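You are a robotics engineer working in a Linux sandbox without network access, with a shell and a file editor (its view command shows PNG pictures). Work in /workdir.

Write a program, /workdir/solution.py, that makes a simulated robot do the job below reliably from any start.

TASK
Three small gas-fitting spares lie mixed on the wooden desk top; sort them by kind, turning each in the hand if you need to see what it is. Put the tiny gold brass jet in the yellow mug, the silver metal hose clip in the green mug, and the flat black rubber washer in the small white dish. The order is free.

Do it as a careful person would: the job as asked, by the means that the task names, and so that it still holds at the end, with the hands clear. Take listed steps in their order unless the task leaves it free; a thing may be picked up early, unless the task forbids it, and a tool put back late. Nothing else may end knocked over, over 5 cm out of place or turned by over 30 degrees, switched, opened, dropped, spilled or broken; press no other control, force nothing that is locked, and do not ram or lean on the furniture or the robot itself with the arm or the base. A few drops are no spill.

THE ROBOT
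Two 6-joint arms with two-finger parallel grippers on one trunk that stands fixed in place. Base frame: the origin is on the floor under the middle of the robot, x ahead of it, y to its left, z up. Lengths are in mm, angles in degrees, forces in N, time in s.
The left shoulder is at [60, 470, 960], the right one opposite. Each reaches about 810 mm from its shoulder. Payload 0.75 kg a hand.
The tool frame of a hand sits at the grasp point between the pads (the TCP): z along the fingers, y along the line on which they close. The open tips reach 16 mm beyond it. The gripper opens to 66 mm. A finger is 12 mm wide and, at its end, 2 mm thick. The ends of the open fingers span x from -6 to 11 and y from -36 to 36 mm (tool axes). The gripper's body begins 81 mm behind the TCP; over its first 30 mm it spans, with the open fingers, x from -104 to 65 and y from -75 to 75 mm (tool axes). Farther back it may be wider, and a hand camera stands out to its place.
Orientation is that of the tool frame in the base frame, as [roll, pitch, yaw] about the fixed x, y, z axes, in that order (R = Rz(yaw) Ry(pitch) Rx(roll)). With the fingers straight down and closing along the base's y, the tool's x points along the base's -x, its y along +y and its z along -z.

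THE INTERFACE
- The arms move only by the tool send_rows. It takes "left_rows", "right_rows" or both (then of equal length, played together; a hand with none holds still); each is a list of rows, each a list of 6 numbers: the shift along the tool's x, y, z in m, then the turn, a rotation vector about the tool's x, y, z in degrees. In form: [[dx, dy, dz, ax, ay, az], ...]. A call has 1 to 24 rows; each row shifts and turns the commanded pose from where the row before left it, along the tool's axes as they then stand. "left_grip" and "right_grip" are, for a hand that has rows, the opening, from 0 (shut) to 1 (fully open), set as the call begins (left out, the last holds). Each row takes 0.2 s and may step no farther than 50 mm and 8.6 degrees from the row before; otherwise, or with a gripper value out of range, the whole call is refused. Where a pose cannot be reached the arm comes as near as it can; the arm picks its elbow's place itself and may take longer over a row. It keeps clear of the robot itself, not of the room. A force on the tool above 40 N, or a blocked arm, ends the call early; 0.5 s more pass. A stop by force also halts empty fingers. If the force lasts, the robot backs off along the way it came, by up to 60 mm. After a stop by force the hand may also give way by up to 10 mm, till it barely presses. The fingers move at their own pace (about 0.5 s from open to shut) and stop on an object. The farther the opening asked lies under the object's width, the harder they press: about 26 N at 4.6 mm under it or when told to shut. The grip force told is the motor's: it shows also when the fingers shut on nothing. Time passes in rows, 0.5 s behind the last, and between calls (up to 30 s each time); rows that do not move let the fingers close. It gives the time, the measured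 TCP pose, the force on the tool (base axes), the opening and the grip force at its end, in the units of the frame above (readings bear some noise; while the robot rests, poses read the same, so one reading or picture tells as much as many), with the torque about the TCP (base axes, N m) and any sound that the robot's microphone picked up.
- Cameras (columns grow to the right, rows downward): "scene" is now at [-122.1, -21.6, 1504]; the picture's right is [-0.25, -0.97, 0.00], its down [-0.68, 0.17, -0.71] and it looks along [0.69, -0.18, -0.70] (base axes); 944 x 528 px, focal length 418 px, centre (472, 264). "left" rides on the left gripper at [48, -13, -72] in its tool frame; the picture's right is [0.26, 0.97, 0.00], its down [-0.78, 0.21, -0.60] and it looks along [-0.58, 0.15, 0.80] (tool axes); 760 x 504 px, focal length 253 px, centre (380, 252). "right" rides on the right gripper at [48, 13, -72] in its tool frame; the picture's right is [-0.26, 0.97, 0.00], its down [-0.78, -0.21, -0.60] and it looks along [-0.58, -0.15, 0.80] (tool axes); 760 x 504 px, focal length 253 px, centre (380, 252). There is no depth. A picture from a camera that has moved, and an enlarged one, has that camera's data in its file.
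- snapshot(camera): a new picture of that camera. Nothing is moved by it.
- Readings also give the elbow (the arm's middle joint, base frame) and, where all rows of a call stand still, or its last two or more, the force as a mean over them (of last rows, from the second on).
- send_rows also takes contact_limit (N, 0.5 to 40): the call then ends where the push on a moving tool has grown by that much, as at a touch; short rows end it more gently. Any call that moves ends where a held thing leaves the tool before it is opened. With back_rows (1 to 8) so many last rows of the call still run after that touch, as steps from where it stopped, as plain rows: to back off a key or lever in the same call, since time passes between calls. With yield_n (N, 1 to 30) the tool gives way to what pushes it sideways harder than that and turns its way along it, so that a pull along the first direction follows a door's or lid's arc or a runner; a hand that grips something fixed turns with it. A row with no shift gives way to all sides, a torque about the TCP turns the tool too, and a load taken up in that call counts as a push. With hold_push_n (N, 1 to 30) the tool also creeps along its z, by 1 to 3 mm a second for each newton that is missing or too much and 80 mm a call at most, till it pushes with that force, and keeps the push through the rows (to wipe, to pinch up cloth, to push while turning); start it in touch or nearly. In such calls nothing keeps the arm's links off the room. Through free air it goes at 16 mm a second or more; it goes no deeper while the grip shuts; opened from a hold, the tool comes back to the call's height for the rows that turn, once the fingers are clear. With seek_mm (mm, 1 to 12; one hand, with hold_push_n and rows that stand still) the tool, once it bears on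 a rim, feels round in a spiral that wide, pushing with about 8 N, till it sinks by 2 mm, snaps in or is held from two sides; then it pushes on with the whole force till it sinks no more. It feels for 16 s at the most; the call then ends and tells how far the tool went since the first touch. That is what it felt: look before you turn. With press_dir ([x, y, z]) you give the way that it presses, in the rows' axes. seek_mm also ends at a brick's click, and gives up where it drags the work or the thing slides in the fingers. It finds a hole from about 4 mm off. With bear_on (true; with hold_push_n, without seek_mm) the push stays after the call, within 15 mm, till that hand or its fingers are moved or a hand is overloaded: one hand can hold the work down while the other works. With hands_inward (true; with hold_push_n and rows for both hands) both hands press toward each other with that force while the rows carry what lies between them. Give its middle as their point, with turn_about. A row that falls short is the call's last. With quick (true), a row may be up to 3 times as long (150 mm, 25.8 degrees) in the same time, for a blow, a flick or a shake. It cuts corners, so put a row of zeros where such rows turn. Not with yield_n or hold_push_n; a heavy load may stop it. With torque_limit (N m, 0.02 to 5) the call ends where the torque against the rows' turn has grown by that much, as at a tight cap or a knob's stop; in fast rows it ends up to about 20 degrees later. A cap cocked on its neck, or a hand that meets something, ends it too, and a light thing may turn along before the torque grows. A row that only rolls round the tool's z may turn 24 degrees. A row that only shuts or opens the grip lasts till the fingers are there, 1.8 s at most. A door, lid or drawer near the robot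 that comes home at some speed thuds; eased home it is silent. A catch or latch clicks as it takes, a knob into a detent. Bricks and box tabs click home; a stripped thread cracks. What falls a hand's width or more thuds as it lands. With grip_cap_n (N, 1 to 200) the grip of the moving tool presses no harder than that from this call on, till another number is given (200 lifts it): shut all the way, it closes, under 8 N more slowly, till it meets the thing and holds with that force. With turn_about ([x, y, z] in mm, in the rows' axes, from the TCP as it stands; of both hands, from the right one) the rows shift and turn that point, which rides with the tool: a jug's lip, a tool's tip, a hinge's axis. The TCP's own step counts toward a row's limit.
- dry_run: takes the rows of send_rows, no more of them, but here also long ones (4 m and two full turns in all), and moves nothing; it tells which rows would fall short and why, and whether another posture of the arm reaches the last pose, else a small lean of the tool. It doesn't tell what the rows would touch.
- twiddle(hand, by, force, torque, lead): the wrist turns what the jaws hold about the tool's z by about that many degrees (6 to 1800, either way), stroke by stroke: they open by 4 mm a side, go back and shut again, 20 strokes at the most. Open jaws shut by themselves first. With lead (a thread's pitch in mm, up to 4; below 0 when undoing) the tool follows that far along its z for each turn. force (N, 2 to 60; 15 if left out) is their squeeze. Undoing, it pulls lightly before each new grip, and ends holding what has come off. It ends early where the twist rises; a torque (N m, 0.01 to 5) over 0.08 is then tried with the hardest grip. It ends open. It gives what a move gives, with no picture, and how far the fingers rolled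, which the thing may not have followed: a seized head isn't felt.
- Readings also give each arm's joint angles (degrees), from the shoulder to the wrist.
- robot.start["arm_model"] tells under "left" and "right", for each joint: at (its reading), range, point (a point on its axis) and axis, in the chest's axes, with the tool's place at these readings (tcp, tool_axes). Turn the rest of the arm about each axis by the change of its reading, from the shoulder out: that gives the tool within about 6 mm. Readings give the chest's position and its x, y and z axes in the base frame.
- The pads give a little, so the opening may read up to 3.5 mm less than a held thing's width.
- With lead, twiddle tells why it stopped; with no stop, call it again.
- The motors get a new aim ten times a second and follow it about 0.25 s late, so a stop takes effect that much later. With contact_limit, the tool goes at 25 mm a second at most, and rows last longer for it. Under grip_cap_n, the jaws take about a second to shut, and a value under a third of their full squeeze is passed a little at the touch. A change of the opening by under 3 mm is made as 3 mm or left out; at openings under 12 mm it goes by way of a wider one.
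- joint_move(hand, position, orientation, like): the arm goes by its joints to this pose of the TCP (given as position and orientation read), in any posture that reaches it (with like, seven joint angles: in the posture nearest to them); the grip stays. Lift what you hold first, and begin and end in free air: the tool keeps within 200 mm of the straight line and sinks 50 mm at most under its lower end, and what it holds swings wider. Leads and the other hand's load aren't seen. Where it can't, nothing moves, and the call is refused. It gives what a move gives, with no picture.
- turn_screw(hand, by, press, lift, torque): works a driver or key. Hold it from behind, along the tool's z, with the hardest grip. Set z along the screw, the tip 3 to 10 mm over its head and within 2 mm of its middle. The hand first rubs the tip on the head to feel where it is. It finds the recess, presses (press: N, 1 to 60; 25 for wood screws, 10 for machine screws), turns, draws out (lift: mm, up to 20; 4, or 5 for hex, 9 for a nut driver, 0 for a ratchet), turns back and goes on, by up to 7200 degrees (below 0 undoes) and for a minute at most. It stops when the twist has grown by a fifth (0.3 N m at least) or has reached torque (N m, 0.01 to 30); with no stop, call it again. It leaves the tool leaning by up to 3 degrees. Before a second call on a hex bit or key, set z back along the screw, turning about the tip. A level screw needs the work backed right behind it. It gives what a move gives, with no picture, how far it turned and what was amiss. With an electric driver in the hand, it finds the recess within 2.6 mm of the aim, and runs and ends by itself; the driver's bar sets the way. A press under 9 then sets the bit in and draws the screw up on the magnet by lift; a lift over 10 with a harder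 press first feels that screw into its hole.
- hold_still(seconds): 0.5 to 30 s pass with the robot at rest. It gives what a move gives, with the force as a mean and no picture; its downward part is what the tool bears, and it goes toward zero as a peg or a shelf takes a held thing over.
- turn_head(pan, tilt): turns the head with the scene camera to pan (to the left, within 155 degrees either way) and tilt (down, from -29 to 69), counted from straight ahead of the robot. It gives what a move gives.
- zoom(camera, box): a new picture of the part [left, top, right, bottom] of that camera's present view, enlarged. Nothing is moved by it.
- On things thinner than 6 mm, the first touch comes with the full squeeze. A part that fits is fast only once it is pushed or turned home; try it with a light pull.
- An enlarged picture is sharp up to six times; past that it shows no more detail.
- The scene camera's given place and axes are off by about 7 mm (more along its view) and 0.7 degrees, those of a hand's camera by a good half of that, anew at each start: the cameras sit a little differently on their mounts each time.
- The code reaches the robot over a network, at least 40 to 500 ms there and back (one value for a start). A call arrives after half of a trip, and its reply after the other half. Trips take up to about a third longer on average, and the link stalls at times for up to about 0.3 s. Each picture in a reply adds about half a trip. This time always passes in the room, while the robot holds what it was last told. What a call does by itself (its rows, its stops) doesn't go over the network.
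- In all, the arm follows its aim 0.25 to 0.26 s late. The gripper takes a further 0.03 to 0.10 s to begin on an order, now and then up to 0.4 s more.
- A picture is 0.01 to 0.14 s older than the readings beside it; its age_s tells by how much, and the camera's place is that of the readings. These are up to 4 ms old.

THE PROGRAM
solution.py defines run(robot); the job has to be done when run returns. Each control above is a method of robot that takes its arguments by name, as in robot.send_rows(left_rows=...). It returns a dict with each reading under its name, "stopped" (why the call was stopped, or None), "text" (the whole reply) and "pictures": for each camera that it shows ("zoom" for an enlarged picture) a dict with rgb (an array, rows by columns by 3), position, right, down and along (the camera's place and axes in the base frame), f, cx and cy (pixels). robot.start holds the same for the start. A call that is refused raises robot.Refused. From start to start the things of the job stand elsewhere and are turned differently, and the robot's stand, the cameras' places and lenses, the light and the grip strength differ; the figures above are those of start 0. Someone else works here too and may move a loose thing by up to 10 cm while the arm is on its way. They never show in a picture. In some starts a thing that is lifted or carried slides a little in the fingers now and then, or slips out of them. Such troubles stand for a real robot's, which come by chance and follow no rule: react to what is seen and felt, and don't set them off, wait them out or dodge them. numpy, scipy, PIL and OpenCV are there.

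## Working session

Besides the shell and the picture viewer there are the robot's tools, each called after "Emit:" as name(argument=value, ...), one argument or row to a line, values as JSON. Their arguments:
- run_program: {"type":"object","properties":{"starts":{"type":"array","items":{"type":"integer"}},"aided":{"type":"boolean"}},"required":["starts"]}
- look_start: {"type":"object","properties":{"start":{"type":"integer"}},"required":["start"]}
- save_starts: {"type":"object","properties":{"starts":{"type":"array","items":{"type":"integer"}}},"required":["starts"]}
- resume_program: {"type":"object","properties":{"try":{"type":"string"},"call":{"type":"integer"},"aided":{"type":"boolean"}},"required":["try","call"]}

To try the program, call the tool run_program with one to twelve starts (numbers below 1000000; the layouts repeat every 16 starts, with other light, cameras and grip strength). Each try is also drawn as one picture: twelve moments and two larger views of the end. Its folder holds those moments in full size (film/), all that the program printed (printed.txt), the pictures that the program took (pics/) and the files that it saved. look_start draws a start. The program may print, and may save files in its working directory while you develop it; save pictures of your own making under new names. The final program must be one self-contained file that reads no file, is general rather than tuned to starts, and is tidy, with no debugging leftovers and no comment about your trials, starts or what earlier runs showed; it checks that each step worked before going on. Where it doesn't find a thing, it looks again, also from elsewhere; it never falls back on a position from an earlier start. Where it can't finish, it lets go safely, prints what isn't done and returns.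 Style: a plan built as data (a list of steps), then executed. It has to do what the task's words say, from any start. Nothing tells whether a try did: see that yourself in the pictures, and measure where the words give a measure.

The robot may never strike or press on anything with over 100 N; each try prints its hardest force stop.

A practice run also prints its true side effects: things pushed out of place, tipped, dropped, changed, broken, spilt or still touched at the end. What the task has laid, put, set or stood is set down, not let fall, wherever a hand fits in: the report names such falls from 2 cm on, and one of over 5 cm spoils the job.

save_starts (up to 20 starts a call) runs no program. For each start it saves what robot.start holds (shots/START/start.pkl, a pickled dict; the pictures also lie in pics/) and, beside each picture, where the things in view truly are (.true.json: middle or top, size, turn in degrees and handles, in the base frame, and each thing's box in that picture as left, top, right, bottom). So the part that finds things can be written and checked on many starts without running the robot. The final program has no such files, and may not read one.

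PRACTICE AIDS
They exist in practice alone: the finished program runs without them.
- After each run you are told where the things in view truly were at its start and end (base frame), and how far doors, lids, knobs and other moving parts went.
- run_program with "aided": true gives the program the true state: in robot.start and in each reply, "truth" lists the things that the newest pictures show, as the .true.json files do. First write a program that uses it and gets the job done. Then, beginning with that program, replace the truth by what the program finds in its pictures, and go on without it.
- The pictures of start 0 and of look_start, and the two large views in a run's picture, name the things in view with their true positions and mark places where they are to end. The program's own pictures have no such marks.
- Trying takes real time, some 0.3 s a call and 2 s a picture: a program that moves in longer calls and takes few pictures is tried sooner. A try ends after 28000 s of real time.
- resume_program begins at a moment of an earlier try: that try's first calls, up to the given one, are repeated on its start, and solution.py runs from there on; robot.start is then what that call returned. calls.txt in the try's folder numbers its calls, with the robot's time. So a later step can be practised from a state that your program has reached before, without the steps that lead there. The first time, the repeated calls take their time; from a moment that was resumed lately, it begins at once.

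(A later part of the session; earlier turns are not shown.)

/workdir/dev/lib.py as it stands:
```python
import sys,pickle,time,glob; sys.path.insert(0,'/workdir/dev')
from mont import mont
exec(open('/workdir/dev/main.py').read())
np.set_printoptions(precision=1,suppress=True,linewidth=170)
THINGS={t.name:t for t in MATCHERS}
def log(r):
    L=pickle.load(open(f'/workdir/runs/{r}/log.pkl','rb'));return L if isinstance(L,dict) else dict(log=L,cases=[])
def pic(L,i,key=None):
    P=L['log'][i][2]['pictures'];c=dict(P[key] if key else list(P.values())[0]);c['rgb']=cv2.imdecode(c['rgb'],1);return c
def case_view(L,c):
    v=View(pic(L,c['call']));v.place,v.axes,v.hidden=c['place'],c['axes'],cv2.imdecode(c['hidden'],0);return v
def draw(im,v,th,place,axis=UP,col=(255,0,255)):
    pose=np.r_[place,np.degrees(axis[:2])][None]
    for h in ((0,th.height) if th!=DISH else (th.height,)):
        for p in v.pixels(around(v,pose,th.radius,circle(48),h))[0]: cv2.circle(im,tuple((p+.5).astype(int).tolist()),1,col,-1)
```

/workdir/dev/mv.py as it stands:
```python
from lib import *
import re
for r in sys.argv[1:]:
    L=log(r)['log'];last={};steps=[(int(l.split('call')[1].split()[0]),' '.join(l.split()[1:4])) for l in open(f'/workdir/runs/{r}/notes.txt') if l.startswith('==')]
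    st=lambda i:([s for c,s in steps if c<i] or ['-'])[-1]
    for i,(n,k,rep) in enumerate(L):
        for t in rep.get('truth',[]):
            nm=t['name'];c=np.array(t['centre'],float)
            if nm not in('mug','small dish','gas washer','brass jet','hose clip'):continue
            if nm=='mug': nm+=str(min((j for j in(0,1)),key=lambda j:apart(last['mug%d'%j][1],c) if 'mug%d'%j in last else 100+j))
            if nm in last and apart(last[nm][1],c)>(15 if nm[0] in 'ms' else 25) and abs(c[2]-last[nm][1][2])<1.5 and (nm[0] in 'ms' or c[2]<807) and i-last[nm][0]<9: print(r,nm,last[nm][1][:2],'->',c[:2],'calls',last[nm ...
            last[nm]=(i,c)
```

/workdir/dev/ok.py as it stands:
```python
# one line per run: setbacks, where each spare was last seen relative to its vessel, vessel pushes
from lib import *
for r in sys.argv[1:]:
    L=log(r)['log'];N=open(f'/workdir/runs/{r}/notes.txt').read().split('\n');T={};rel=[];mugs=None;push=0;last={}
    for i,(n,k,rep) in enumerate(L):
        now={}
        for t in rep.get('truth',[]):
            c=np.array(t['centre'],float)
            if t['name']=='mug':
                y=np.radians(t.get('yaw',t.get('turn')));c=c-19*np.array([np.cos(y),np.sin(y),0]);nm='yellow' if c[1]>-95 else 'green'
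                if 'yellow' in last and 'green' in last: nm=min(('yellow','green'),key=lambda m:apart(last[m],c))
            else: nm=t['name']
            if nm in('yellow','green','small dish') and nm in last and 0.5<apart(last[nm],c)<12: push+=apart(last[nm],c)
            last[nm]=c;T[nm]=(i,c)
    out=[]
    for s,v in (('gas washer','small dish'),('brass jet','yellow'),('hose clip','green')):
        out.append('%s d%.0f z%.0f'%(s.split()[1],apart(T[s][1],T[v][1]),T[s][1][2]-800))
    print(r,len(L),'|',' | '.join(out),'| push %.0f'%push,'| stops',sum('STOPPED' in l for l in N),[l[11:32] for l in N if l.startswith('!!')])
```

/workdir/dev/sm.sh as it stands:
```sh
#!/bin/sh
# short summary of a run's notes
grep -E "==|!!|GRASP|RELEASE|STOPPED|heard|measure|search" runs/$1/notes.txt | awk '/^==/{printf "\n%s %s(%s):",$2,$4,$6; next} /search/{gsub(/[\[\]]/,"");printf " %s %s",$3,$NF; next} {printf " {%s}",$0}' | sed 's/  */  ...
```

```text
truly, at the start (base frame, mm): brass jet middle [560.0, -105.0, 806.0], turned 92.0 degrees; mug middle [658.0, -40.0, 847.0], turned 0.0 degrees; hose clip middle [561.0, -28.0, 804.0], turned -133.0 degrees; mug middle [648.0, -150.0, 847.0], turned 0.0 degrees; gas washer middle [500.0, 110.0, 801.0], turned 124.0 degrees; small dish middle [589.0, 61.0, 818.0], turned 84.0 degrees; calculator equals key middle [568.0, 201.0, 825.0], slid to -0.0 (shut 0.0, open 3.0); calculator zero key middle [566.0, 230.0, 825.0], slid to -0.0 (shut 0.0, open 3.0); calculator plus key middle [599.0, 175.0, 825.0], slid to -0.0 (shut 0.0, open 3.0); calculator clear key middle [564.0, 259.0, 825.0], slid to -0.0 (shut 0.0, open 3.0); gas receipt middle [580.0, -300.0, 800.0], its own corners [[519.0, -360.0, 800.0], [617.0, -378.0,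 800.0], [641.0, -240.0, 800.0], [543.0, -222.0, 800.0]], 100% lying open; calculator nine key middle [597.0, 204.0, 825.0], slid to -0.0 (shut 0.0, open 3.0); calculator eight key middle [595.0, 232.0, 825.0], slid to -0.0 (shut 0.0, open 3.0); calculator minus key middle [628.0, 177.0, 825.0], slid to -0.0 (shut 0.0, open 3.0); calculator seven key middle [593.0, 261.0, 825.0], slid to -0.0 (shut 0.0, open 3.0); calculator six key middle [626.0, 206.0, 825.0], slid to -0.0 (shut 0.0, open 3.0)
truly, at the end (base frame, mm): mug middle [660.0, -40.0, 847.0], turned -1.0 degrees; mug middle [648.0, -150.0, 847.0], turned 0.0 degrees; gas washer middle [487.0, -126.0, 805.0], turned 106.0 degrees; small dish middle [485.0, -129.0, 818.0], turned 92.0 degrees; calculator clear key middle [564.0, 259.0, 825.0], slid to -0.0 (shut 0.0, open 3.0); calculator zero key middle [566.0, 230.0, 825.0], slid to -0.0 (shut 0.0, open 3.0); garlic roll middle [558.0, -491.0, 823.0]; calculator equals key middle [568.0, 201.0, 825.0], slid to -0.0 (shut 0.0, open 3.0); gas receipt middle [580.0, -300.0, 800.0], its own corners [[519.0, -360.0, 800.0], [617.0, -378.0, 800.0], [641.0, -240.0, 800.0], [543.0, -222.0, 800.0]], 100% lying open; calculator seven key middle [593.0, 261.0, 825.0], slid to -0.0 (shut 0.0, open 3.0); calculator eight key middle [595.0, 232.0, 825.0], slid to -0.0 (shut 0.0, open 3.0)
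truly, parts that move: calculator equals key slides from 0 (shut) to 3 (open) mm: -0 at the start, -0 to -0 on the way, -0 at the end; calculator zero key slides from 0 (shut) to 3 (open) mm: -0 at the start, -0 to -0 on the way, -0 at the end; calculator plus key slides from 0 (shut) to 3 (open) mm: -0 at the start, -0 to -0 on the way, -0 at the end; calculator clear key slides from 0 (shut) to 3 (open) mm: -0 at the start, -0 to -0 on the way, -0 at the end; calculator nine key slides from 0 (shut) to 3 (open) mm: -0 at the start, -0 to -0 on the way, -0 at the end; calculator eight key slides from 0 (shut) to 3 (open) mm: -0 at the start, -0 to -0 on the way, -0 at the end; calculator minus key slides from 0 (shut) to 3 (open) mm: -0 at the start, -0 to -0 on the way, -0 at the end; calculator seven key slides from 0 (shut) to 3 (open) mm: -0 at the start, -0 to -0 on the way, -0 at the end
rubber washer: something on the desk was moved
hose clip: the green mug is not where it was
last look: something is in the way
rubber washer: something is in the way
hose clip: something is in the way
rubber washer: it was put down for the other hand
Done: rubber washer into the white dish
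Done: brass jet into the yellow mug
Done: hose clip into the green mug
calls 287 pics 109 cpu 47

start 156: the program ran to its end; ended at 209 s after 148 calls; force stops 0; side effects: none; picture: runs/022_start156/film.png
truly, at the start (base frame, mm): brass jet middle [514.0, -132.0, 806.0], turned -137.0 degrees; mug middle [608.0, -40.0, 847.0], turned 0.0 degrees; hose clip middle [451.0, -30.0, 804.0], turned -110.0 degrees; mug middle [636.0, -238.0, 847.0], turned -86.0 degrees; gas washer middle [422.0, 36.0, 801.0], turned 175.0 degrees; small dish middle [498.0, 73.0, 818.0], turned -97.0 degrees; calculator equals key middle [518.0, 202.0, 825.0], slid to -0.0 (shut 0.0, open 3.0); calculator zero key middle [516.0, 231.0, 825.0], slid to -0.0 (shut 0.0, open 3.0); gas receipt middle [530.0, -300.0, 800.0], its own corners [[469.0, -360.0, 800.0], [567.0, -378.0, 800.0], [591.0, -240.0, 800.0], [493.0, -222.0, 800.0]], 100% lying open; calculator plus key middle [549.0, 175.0, 825.0], slid to -0.0 (shut 0.0, open 3.0); calculator clear key middle [514.0, 259.0, 825.0], slid to -0.0 (shut 0.0, open 3.0); calculator nine key middle [547.0, 204.0, 825.0], slid to -0.0 (shut 0.0, open 3.0); calculator eight key middle [545.0, 233.0, 825.0], slid to -0.0 (shut 0.0, open 3.0); calculator seven key middle [543.0, 261.0, 825.0], slid to -0.0 (shut 0.0, open 3.0); calculator minus key middle [578.0, 177.0, 825.0], slid to -0.0 (shut 0.0, open 3.0); calculator six key middle [575.0, 206.0, 825.0], slid to -0.0 (shut 0.0, open 3.0)
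truly, at the end (base frame, mm): mug middle [608.0, -40.0, 847.0], turned 0.0 degrees; hose clip middle [638.0, -215.0, 811.0], turned -133.0 degrees; mug middle [636.0, -238.0, 847.0], turned -86.0 degrees; gas washer middle [499.0, 72.0, 805.0], turned 114.0 degrees; small dish middle [498.0, 73.0, 818.0], turned -97.0 degrees; calculator clear key middle [514.0, 259.0, 825.0], slid to -0.0 (shut 0.0, open 3.0); calculator zero key middle [516.0, 231.0, 825.0], slid to -0.0 (shut 0.0, open 3.0); garlic roll middle [508.0, -491.0, 823.0]; calculator equals key middle [518.0, 202.0, 825.0], slid to -0.0 (shut 0.0, open 3.0); gas receipt middle [530.0, -300.0, 800.0], its own corners [[469.0, -360.0, 800.0], [567.0, -378.0, 800.0], [591.0, -240.0, 800.0], [493.0, -222.0, 800.0]], 100% lying open; calculator seven key middle [543.0, 261.0, 825.0], slid to -0.0 (shut 0.0, open 3.0); calculator eight key middle [545.0, 233.0, 825.0], slid to -0.0 (shut 0.0, open 3.0); calculator nine key middle [547.0, 204.0, 825.0], slid to -0.0 (shut 0.0, open 3.0); calculator four key middle [571.0, 264.0, 825.0], slid to -0.0 (shut 0.0, open 3.0); calculator five key middle [573.0, 235.0, 825.0], slid to -0.0 (shut 0.0, open 3.0); calculator plus key middle [549.0, 175.0, 825.0], slid to -0.0 (shut 0.0, open 3.0)
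truly, parts that move: calculator equals key slides from 0 (shut) to 3 (open) mm: -0 at the start, -0 to -0 on the way, -0 at the end; calculator zero key slides from 0 (shut) to 3 (open) mm: -0 at the start, -0 to -0 on the way, -0 at the end; calculator plus key slides from 0 (shut) to 3 (open) mm: -0 at the start, -0 to -0 on the way, -0 at the end; calculator clear key slides from 0 (shut) to 3 (open) mm: -0 at the start, -0 to -0 on the way, -0 at the end; calculator nine key slides from 0 (shut) to 3 (open) mm: -0 at the start, -0 to -0 on the way, -0 at the end; calculator eight key slides from 0 (shut) to 3 (open) mm: -0 at the start, -0 to -0 on the way, -0 at the end; calculator seven key slides from 0 (shut) to 3 (open) mm: -0 at the start, -0 to -0 on the way, -0 at the end; calculator minus key slides from 0 (shut) to 3 (open) mm: -0 at the start, -0 to -0 on the way, -0 at the end
Done: rubber washer into the white dish
Done: brass jet into the yellow mug
Done: hose clip into the green mug
calls 148 pics 52 cpu 19

start 157: the program ran to its end; ended at 213 s after 121 calls; force stops 0; side effects: none; picture: runs/022_start157/film.png
truly, at the start (base frame, mm): brass jet middle [501.0, -128.0, 806.0], turned -25.0 degrees; mug middle [608.0, -40.0, 847.0], turned 0.0 degrees; hose clip middle [430.0, -64.0, 804.0], turned 113.0 degrees; mug middle [598.0, -150.0, 847.0], turned 0.0 degrees; gas washer middle [519.0, -27.0, 801.0], turned 92.0 degrees; small dish middle [498.0, 70.0, 818.0], turned -168.0 degrees; calculator equals key middle [518.0, 202.0, 825.0], slid to -0.0 (shut 0.0, open 3.0); calculator zero key middle [516.0, 231.0, 825.0], slid to -0.0 (shut 0.0, open 3.0); calculator plus key middle [549.0, 175.0, 825.0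], slid to -0.0 (shut 0.0, open 3.0); calculator nine key middle [547.0, 204.0, 825.0], slid to -0.0 (shut 0.0, open 3.0); calculator clear key middle [514.0, 259.0, 825.0], slid to -0.0 (shut 0.0, open 3.0); calculator eight key middle [545.0, 233.0, 825.0], slid to -0.0 (shut 0.0, open 3.0); calculator minus key middle [578.0, 177.0, 825.0], slid to -0.0 (shut 0.0, open 3.0); gas receipt middle [530.0, -300.0, 800.0], its own corners [[469.0, -360.0, 800.0], [567.0, -378.0, 800.0], [591.0, -240.0, 800.0], [493.0, -222.0, 800.0]], 100% lying open; calculator six key middle [575.0, 206.0, 825.0], slid to -0.0 (shut 0.0, open 3.0); calculator seven key middle [543.0, 261.0, 825.0], slid to -0.0 (shut 0.0, open 3.0)
truly, at the end (base frame, mm): mug middle [608.0, -40.0, 847.0], turned 0.0 degrees; mug middle [598.0, -150.0, 847.0], turned 0.0 degrees; gas washer middle [497.0, 75.0, 805.0], turned 124.0 degrees; small dish middle [496.0, 70.0, 818.0], turned -168.0 degrees; calculator clear key middle [514.0, 259.0, 825.0], slid to -0.0 (shut 0.0, open 3.0); calculator zero key middle [516.0, 231.0, 825.0], slid to -0.0 (shut 0.0, open 3.0); calculator equals key middle [518.0, 202.0, 825.0], slid to -0.0 (shut 0.0, open 3.0); calculator seven key middle [543.0, 261.0, 825.0], slid to -0.0 (shut 0.0, open 3.0); calculator eight key middle [545.0, 233.0, 825.0], slid to -0.0 (shut 0.0, open 3.0); garlic roll middle [508.0, -491.0, 823.0]; gas receipt middle [530.0, -300.0, 800.0], its own corners [[469.0, -360.0, 800.0], [567.0, -378.0, 800.0], [591.0, -240.0, 800.0], [493.0, -222.0, 800.0]], 100% lying open; calculator nine key middle [547.0, 204.0, 825.0], slid to -0.0 (shut 0.0, open 3.0); calculator four key middle [571.0, 264.0, 825.0], slid to -0.0 (shut 0.0, open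 3.0); calculator five key middle [573.0, 235.0, 825.0], slid to -0.0 (shut 0.0, open 3.0); calculator plus key middle [549.0, 175.0, 825.0], slid to -0.0 (shut 0.0, open 3.0); calculator six key middle [575.0, 206.0, 825.0], slid to -0.0 (shut 0.0, open 3.0)
truly, parts that move: calculator equals key slides from 0 (shut) to 3 (open) mm: -0 at the start, -0 to -0 on the way, -0 at the end; calculator zero key slides from 0 (shut) to 3 (open) mm: -0 at the start, -0 to -0 on the way, -0 at the end; calculator plus key slides from 0 (shut) to 3 (open) mm: -0 at the start, -0 to -0 on the way, -0 at the end; calculator nine key slides from 0 (shut) to 3 (open) mm: -0 at the start, -0 to -0 on the way, -0 at the end; calculator clear key slides from 0 (shut) to 3 (open) mm: -0 at the start, -0 to -0 on the way, -0 at the end; calculator eight key slides from 0 (shut) to 3 (open) mm: -0 at the start, -0 to -0 on the way, -0 at the end; calculator minus key slides from 0 (shut) to 3 (open) mm: -0 at the start, -0 to -0 on the way, -0 at the end; calculator six key slides from 0 (shut) to 3 (open) mm: -0 at the start, -0 to -0 on the way, -0 at the end
Done: rubber washer into the white dish
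Done: brass jet into the yellow mug
Done: hose clip into the green mug
calls 121 pics 49 cpu 19

start 158: the program ran to its end; ended at 188 s after 138 calls; force stops 0; side effects: none; picture: runs/022_start158/film.png
truly, at the start (base frame, mm): brass jet middle [464.0, -103.0, 806.0], turned 64.0 degrees; mug middle [623.0, -51.0, 847.0], turned -6.0 degrees; hose clip middle [533.0, -132.0, 804.0], turned -40.0 degrees; mug middle [648.0, -150.0, 847.0], turned 0.0 degrees; gas washer middle [507.0, 86.0, 801.0], turned -162.0 degrees; small dish middle [593.0, 67.0, 818.0], turned 72.0 degrees; calculator equals key middle [568.0, 201.0, 825.0], slid to -0.0 (shut 0.0, open 3.0); calculator zero key middle [566.0, 230.0, 825.0], slid to -0.0 (shut 0.0, open 3.0); calculator plus key middle [599.0, 175.0, 825.0], slid to -0.0 (shut 0.0, open 3.0); calculator clear key middle [564.0, 259.0, 825.0], slid to -0.0 (shut 0.0, open 3.0); calculator nine key middle [597.0, 204.0, 825.0], slid to -0.0 (shut 0.0, open 3.0); calculator eight key middle [595.0, 232.0, 825.0], slid to -0.0 (shut 0.0, open 3.0); calculator minus key middle [628.0, 177.0, 825.0], slid to -0.0 (shut 0.0, open 3.0); calculator seven key middle [593.0, 261.0, 825.0], slid to -0.0 (shut 0.0, open 3.0)
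truly, at the end (base frame, mm): mug middle [623.0, -51.0, 847.0], turned -6.0 degrees; hose clip middle [638.0, -147.0, 811.0], turned -30.0 degrees; mug middle [648.0, -150.0, 847.0], turned 0.0 degrees; gas washer middle [591.0, 67.0, 805.0], turned -150.0 degrees; small dish middle [593.0, 67.0, 818.0], turned 72.0 degrees; calculator clear key middle [564.0, 259.0, 825.0], slid to -0.0 (shut 0.0, open 3.0); calculator zero key middle [566.0, 230.0, 825.0], slid to -0.0 (shut 0.0, open 3.0); calculator equals key middle [568.0, 201.0, 825.0], slid to -0.0 (shut 0.0, open 3.0); garlic roll middle [558.0, -491.0, 823.0]; calculator seven key middle [593.0, 261.0, 825.0], slid to -0.0 (shut 0.0, open 3.0); gas receipt middle [580.0, -300.0, 800.0], its own corners [[519.0, -360.0, 800.0], [617.0, -378.0, 800.0], [641.0, -240.0, 800.0], [543.0, -222.0, 800.0]], 100% lying open; calculator eight key middle [595.0, 232.0, 825.0], slid to -0.0 (shut 0.0, open 3.0)
truly, parts that move: calculator equals key slides from 0 (shut) to 3 (open) mm: -0 at the start, -0 to -0 on the way, -0 at the end; calculator zero key slides from 0 (shut) to 3 (open) mm: -0 at the start, -0 to -0 on the way, -0 at the end; calculator plus key slides from 0 (shut) to 3 (open) mm: -0 at the start, -0 to -0 on the way, -0 at the end; calculator clear key slides from 0 (shut) to 3 (open) mm: -0 at the start, -0 to -0 on the way, -0 at the end; calculator nine key slides from 0 (shut) to 3 (open) mm: -0 at the start, -0 to -0 on the way, -0 at the end; calculator eight key slides from 0 (shut) to 3 (open) mm: -0 at the start, -0 to -0 on the way, -0 at the end; calculator minus key slides from 0 (shut) to 3 (open) mm: -0 at the start, -0 to -0 on the way, -0 at the end; calculator seven key slides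 from 0 (shut) to 3 (open) mm: -0 at the start, -0 to -0 on the way, -0 at the end
brass jet: the hand camera does not show it
Done: rubber washer into the white dish
Done: brass jet into the yellow mug
Done: hose clip into the green mug
calls 138 pics 56 cpu 24

start 159: the program ran to its end; ended at 160 s after 120 calls; force stops 0; side effects: none; picture: runs/022_start159/film.png
truly, at the start (base frame, mm): mug middle [575.0, -93.0, 847.0], turned -4.0 degrees; hose clip middle [467.0, -246.0, 804.0], turned -41.0 degrees; mug middle [598.0, -200.0, 847.0], turned 0.0 degrees; gas washer middle [473.0, -76.0, 801.0], turned 75.0 degrees; small dish middle [545.0, 7.0, 818.0], turned 178.0 degrees; gas receipt middle [530.0, -350.0, 800.0], its own corners [[469.0, -410.0, 800.0], [567.0, -428.0, 800.0], [591.0, -290.0, 800.0], [493.0, -272.0, 800.0]], 100% lying open; garlic roll middle [508.0, -541.0, 823.0]; calculator equals key middle [518.0, 152.0, 825.0], slid to -0.0 (shut 0.0, open 3.0); garlic roll middle [579.0, -518.0, 823.0]; calculator zero key middle [516.0, 181.0, 825.0], slid to -0.0 (shut 0.0, open 3.0); calculator plus key middle [549.0, 125.0, 825.0], slid to -0.0 (shut 0.0, open 3.0); dinner plate middle [550.0, -550.0, 812.0], turned -90.0 degrees; calculator clear key middle [514.0, 209.0, 825.0], slid to -0.0 (shut 0.0, open 3.0); calculator nine key middle [547.0, 154.0, 825.0], slid to -0.0 (shut 0.0, open 3.0); calculator eight key middle [545.0, 183.0, 825.0], slid to -0.0 (shut 0.0, open 3.0); calculator minus key middle [578.0, 127.0, 825.0], slid to -0.0 (shut 0.0, open 3.0)
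truly, at the end (base frame, mm): mug middle [575.0, -93.0, 847.0], turned -4.0 degrees; hose clip middle [592.0, -195.0, 811.0], turned 6.0 degrees; mug middle [598.0, -200.0, 847.0], turned 0.0 degrees; gas washer middle [551.0, 9.0, 805.0], turned 95.0 degrees; small dish middle [545.0, 7.0, 818.0], turned 178.0 degrees; calculator clear key middle [514.0, 209.0, 825.0], slid to -0.0 (shut 0.0, open 3.0); calculator zero key middle [516.0, 181.0, 825.0], slid to -0.0 (shut 0.0, open 3.0); calculator seven key middle [543.0, 211.0, 825.0], slid to -0.0 (shut 0.0, open 3.0); gas receipt middle [530.0, -350.0, 800.0], its own corners [[469.0, -410.0, 800.0], [567.0, -428.0, 800.0], [591.0, -290.0, 800.0], [493.0, -272.0, 800.0]], 100% lying open; calculator equals key middle [518.0, 152.0, 825.0], slid to -0.0 (shut 0.0, open 3.0); calculator eight key middle [545.0, 183.0, 825.0], slid to -0.0 (shut 0.0, open 3.0); calculator four key middle [571.0, 214.0, 825.0], slid to -0.0 (shut 0.0, open 3.0); garlic roll middle [508.0, -541.0, 823.0]; calculator nine key middle [547.0, 154.0, 825.0], slid to -0.0 (shut 0.0, open 3.0); calculator five key middle [573.0, 185.0, 825.0], slid to -0.0 (shut 0.0, open 3.0); calculator plus key middle [549.0, 125.0, 825.0], slid to -0.0 (shut 0.0, open 3.0)
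truly, parts that move: calculator equals key slides from 0 (shut) to 3 (open) mm: -0 at the start, -0 to -0 on the way, -0 at the end; calculator zero key slides from 0 (shut) to 3 (open) mm: -0 at the start, -0 to -0 on the way, -0 at the end; calculator plus key slides from 0 (shut) to 3 (open) mm: -0 at the start, -0 to -0 on the way, -0 at the end; calculator clear key slides from 0 (shut) to 3 (open) mm: -0 at the start, -0 to -0 on the way, -0 at the end; calculator nine key slides from 0 (shut) to 3 (open) mm: -0 at the start, -0 to -0 on the way, -0 at the end; calculator eight key slides from 0 (shut) to 3 (open) mm: -0 at the start, -0 to -0 on the way, -0 at the end; calculator minus key slides from 0 (shut) to 3 (open) mm: -0 at the start, -0 to -0 on the way, -0 at the end; calculator seven key slides from 0 (shut) to 3 (open) mm: -0 at the start, -0 to -0 on the way, -0 at the end
Done: rubber washer into the white dish
Done: brass jet into the yellow mug
Done: hose clip into the green mug
calls 120 pics 49 cpu 20

start 160: the program ran to its end; ended at 219 s after 147 calls; force stops 0; side effects: none; picture: runs/022_start160/film.png
truly, at the start (base frame, mm): brass jet middle [421.0, -99.0, 806.0], turned 18.0 degrees; mug middle [608.0, -40.0, 847.0], turned 0.0 degrees; hose clip middle [421.0, -176.0, 804.0], turned 116.0 degrees; mug middle [569.0, -158.0, 847.0], turned 91.0 degrees; gas washer middle [418.0, 3.0, 801.0], turned 108.0 degrees; small dish middle [518.0, 68.0, 818.0], turned 84.0 degrees; calculator equals key middle [518.0, 202.0, 825.0], slid to -0.0 (shut 0.0, open 3.0); gas receipt middle [530.0, -300.0, 800.0], its own corners [[469.0, -360.0, 800.0], [567.0, -378.0, 800.0], [591.0, -240.0, 800.0],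 [493.0, -222.0, 800.0]], 100% lying open; calculator plus key middle [549.0, 175.0, 825.0], slid to -0.0 (shut 0.0, open 3.0); calculator zero key middle [516.0, 231.0, 825.0], slid to -0.0 (shut 0.0, open 3.0); calculator nine key middle [547.0, 204.0, 825.0], slid to -0.0 (shut 0.0, open 3.0); calculator clear key middle [514.0, 259.0, 825.0], slid to -0.0 (shut 0.0, open 3.0); calculator eight key middle [545.0, 233.0, 825.0], slid to -0.0 (shut 0.0, open 3.0); calculator minus key middle [578.0, 177.0, 825.0], slid to -0.0 (shut 0.0, open 3.0); calculator six key middle [575.0, 206.0, 825.0], slid to -0.0 (shut 0.0, open 3.0); calculator seven key middle [543.0, 261.0, 825.0], slid to -0.0 (shut 0.0, open 3.0)
truly, at the end (base frame, mm): brass jet middle [594.0, -29.0, 813.0], turned -19.0 degrees; mug middle [608.0, -40.0, 847.0], turned 0.0 degrees; hose clip middle [575.0, -167.0, 811.0], turned 106.0 degrees; mug middle [566.0, -157.0, 847.0], turned 94.0 degrees; gas washer middle [517.0, 68.0, 805.0], turned 116.0 degrees; small dish middle [518.0, 68.0, 818.0], turned 84.0 degrees; calculator clear key middle [514.0, 259.0, 825.0], slid to -0.0 (shut 0.0, open 3.0); calculator zero key middle [516.0, 231.0, 825.0], slid to -0.0 (shut 0.0, open 3.0); garlic roll middle [508.0, -491.0, 823.0]; gas receipt middle [530.0, -300.0, 800.0], its own corners [[469.0, -360.0, 800.0], [567.0, -378.0, 800.0], [591.0, -240.0, 800.0], [493.0, -222.0, 800.0]], 100% lying open; calculator equals key middle [518.0, 202.0, 825.0], slid to -0.0 (shut 0.0, open 3.0); calculator seven key middle [543.0, 261.0, 825.0], slid to -0.0 (shut 0.0, open 3.0); calculator eight key middle [545.0, 233.0, 825.0], slid to -0.0 (shut 0.0, open 3.0); calculator nine key middle [547.0,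 204.0, 825.0], slid to -0.0 (shut 0.0, open 3.0); calculator four key middle [571.0, 264.0, 825.0], slid to -0.0 (shut 0.0, open 3.0); calculator five key middle [573.0, 235.0, 825.0], slid to -0.0 (shut 0.0, open 3.0)
truly, parts that move: calculator equals key slides from 0 (shut) to 3 (open) mm: -0 at the start, -0 to -0 on the way, -0 at the end; calculator plus key slides from 0 (shut) to 3 (open) mm: -0 at the start, -0 to -0 on the way, -0 at the end; calculator zero key slides from 0 (shut) to 3 (open) mm: -0 at the start, -0 to -0 on the way, -0 at the end; calculator nine key slides from 0 (shut) to 3 (open) mm: -0 at the start, -0 to -0 on the way, -0 at the end; calculator clear key slides from 0 (shut) to 3 (open) mm: -0 at the start, -0 to -0 on the way, -0 at the end; calculator eight key slides from 0 (shut) to 3 (open) mm: -0 at the start, -0 to -0 on the way, -0 at the end; calculator minus key slides from 0 (shut) to 3 (open) mm: -0 at the start, -0 to -0 on the way, -0 at the end; calculator six key slides from 0 (shut) to 3 (open) mm: -0 at the start, -0 to -0 on the way, -0 at the end
brass jet: the hand camera does not show it
Done: rubber washer into the white dish
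Done: brass jet into the yellow mug
Done: hose clip into the green mug
calls 147 pics 59 cpu 25
```

```bash
cd /workdir/dev; R=$(ls ../runs | grep -E "^022_start"); python3 ok.py $R | cut -c1-110; python3 mv.py $R | cut -c1-120; grep -h CHANGE ../runs/022*/notes.txt | awk '{print $2}' | sort -n | tail -12 | tr '\n' ' '; cd ..; dev/sm.sh 022_start155 | cut -c1-520
```

```text
022_start134 161 | washer d9 z5 | jet d13 z14 | clip d20 z11 | push 0 | stops 0 []
022_start150 160 | washer d3 z5 | jet d19 z13 | clip d14 z11 | push 0 | stops 0 ['the hand camera does ']
022_start151 149 | washer d1 z5 | jet d24 z12 | clip d8 z11 | push 0 | stops 0 []
022_start152 148 | washer d10 z5 | jet d12 z14 | clip d13 z11 | push 0 | stops 0 ['the hand camera does ']
022_start153 218 | washer d4 z5 | jet d24 z12 | clip d15 z11 | push 0 | stops 1 ['it slipped out of the', 'it 
022_start154 123 | washer d9 z5 | jet d17 z14 | clip d8 z11 | push 0 | stops 0 []
022_start155 288 | washer d4 z5 | jet d15 z13 | clip d7 z11 | push 68 | stops 0 ['something on the desk', 'the
022_start156 149 | washer d1 z5 | jet d23 z12 | clip d5 z11 | push 0 | stops 0 []
022_start157 122 | washer d5 z5 | jet d23 z12 | clip d15 z11 | push 2 | stops 0 []
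022_start158 139 | washer d2 z5 | jet d21 z14 | clip d9 z11 | push 0 | stops 0 ['the hand camera does ']
022_start159 121 | washer d6 z5 | jet d22 z12 | clip d14 z11 | push 0 | stops 0 []
022_start160 148 | washer d1 z5 | jet d12 z13 | clip d12 z11 | push 2 | stops 0 ['the hand camera does ']
022_start151 small dish [560.  70.] -> [597.  71.] calls 13 14 approach rubber washer | approach rubber washer
022_start153 gas washer [486.  11.] -> [519.  15.] calls 43 44 carry rubber washer | carry rubber washer
022_start155 small dish [589.  61.] -> [540.  25.] calls 13 14 approach rubber washer | approach rubber washer
022_start155 small dish [540.  25.] -> [518.   9.] calls 14 15 approach rubber washer | approach rubber washer
022_start155 hose clip [561. -28.] -> [590. -27.] calls 121 122 grip hose clip | grip hose clip
022_start155 small dish [529.   3.] -> [530. -12.] calls 121 122 grip hose clip | grip hose clip
135 144 153 162 180 198 216 216 225 234 252 2745 
free_hands washer(0):
locate washer(4): dish 0.94 mug 0.86 mug 0.84 washer 0.94 jet 0.71 clip 0.52 { GRASP left swivel 0 lean 9 knee 60 clear 28.6 handles [0, 0]}
approach washer(7): washer 0.94 washer 0.93 washer 0.94 washer 0.95 {!! SETBACK something on the desk was moved}
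free_hands jet(16):
locate jet(18): dish 0.96 mug 0.86 mug 0.84 washer 0.94 jet 0.71 clip 0.31 { GRASP right swivel -45 lean 18 knee 60 clear 20.9 handles [0, 0]}
approach jet(19): jet 0.73 jet 0.70 jet 0.72 jet 0.78 jet 0.80 jet 0.85
land jet(34): jet 0.87
grip jet(45):
carry jet(47): dish 0.96 mug 0.29 mug 0.00 { RELEASE lean 49 entry [-17.8 -13.2 109. ] deep [ 2.6 1.9 87. ]} mug 0.83 { measure yellow mug [641.3 -37.7 801.6] [-1.1 -0.2] 0.86}
put jet(50):
confirm jet(56):
free_hands clip(57):
locate clip(59): dish 0.96 mug 0.86 mug 0.84 washer 0.94 jet 0.07 clip 0.30 clip 0.17 clip 0.32 clip 0.35 clip 0.26 clip 0.33 clip 0.26 clip 0.26 clip 0.86 washer 0.88 clip 0.23 clip 0.27 clip 0.85 washer 0.90 clip 0.18 clip 0.59 washer 0.00 { GRASP right swivel 0 lean 30 knee 60 clear -8.8 handles [0, 0]}
approach clip(78): clip 0.86 washer 0.40 clip 0.29 clip 0.89 washer 0.32 clip 0.92 washer 0.19 clip 0.92 washer 0.00 clip 0.91 washer 0.00
land clip(93): clip 0.68 washer 0.00 clip 0.63 washer 0.00 clip 0.56 washer 0.00
grip clip(120):
carry clip(122): dish 0.61 mug 0.24 mug 0.02 { RELEASE lean 22 entry [ -7.5 -4.3 109. ] deep [ 7.2 4.1 67. ]} mug 0.31 { measure green mug [ 628.7 -151.6 796.2] [1.1 1.8] 0.37} dish 0.51 mug 0.86 mug 0.60 { RELEASE lean 22 entry [ -7.5 -4.3 109. ] deep [ 8.6 4.9 63. ]} mug 0.30 { measure green mug [ 628.7 -151. 794.3] [2. 1.2] 0.36} dish 0.51 mug 0.86 mug 0.60 { RELEASE lean 22 entry [ -7.5 -4.3 109. ] deep [ 8.6 4.9 63. ]} mug 0.40 { measure green mug [ 630. -148.9 786.1] [ 4.6 -0.4] 0.44} dish 0.39 mug 0.86 mug 0
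inspect -(137): {!! SETBACK something is in the way}
free_hands washer(140): {!! SETBACK something is in the way}
free_hands clip(143): {!! SETBACK something is in the way}
inspect -(146): dish 0.94 mug 0.86 mug 0.85 washer 0.94 jet 0.10 clip 0.49
free_hands washer(159):
locate washer(159): dish 0.94 mug 0.86 mug 0.84 washer 0.94 jet 0.11 clip 0.49 { GRASP left swivel -15 lean 9 knee 60 clear 33.2 handles [0, 0]}
approach washer(160): washer 0.94 washer 0.94 washer 0.94 washer 0.95 washer 0.95 washer 0.94
land washer(175): washer 0.94
grip washer(183):
carry washer(186): dish 0.95 mug 0.86 mug 0.84 {!! SETBACK it was put down for the other hand}
free_hands clip(194):
locate clip(197): dish 0.94 mug 0.86 mug 0.84 washer 0.93 jet 0.11 clip 0.49 clip 0.28 clip 0.67 washer 0.00 { GRASP right swivel -30 lean 36 knee 10 clear 3.1 handles [0, 0]}
approach clip(200): clip 0.78 washer 0.00 clip 0.30 clip 0.72 washer 0.00 clip 0.76 washer 0.00 clip 0.79 washer 0.00 clip 0.81 washer 0.00
land clip(215): clip 0.67 washer 0.00 clip 0.63 washer 0.00
grip clip(234):
carry clip(236): dish 0.55 mug 0.16 mug 0.51 { RELEASE lean 29 entry [-14.6 -8.3 109. ] deep [-0.1 -0.1 79. ]} mug 0.72 { measure green mug [ 630. -150.1 799.9] [-0.1 0.9] 0.73}
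put clip(239):
confirm clip(244):
inspect -(245): dish 0.94 mug 0.86 mug 0.84 washer 0.93 jet 0.08 clip 0.37
free_hands washer(248):
locate washer(248): dish 0.94 mug 0.86 mug 0.84 washer 0.93 jet 0.08 clip 0.38 { GRASP right swivel 0 lean 18 knee 60 clear 25.5 handles [0, 0]}
approach washer(249): washer 0.93 washer 0.93 washer 0.94 washer 0.94 washer 0.95 washer 0.96
land washer(264): washer 0.94
grip washer(272):
carry washer(275): dish 0.80 mug 0.15 mug 0.07 { RELEASE lean 10 entry [-2.3 -1.9 43.5] deep [-2.3 -1.9 7.5]} dish 0.89 { measure white dish [ 485.5 -128.7 800.1] [-0.1 0.4] 0.88}
put washer(278):
confirm washer(283): washer 0.94
inspect -(284): dish 0.94 mug 0.86 mug 0.84 washer 0.22 jet 0.07 clip 0.36
```

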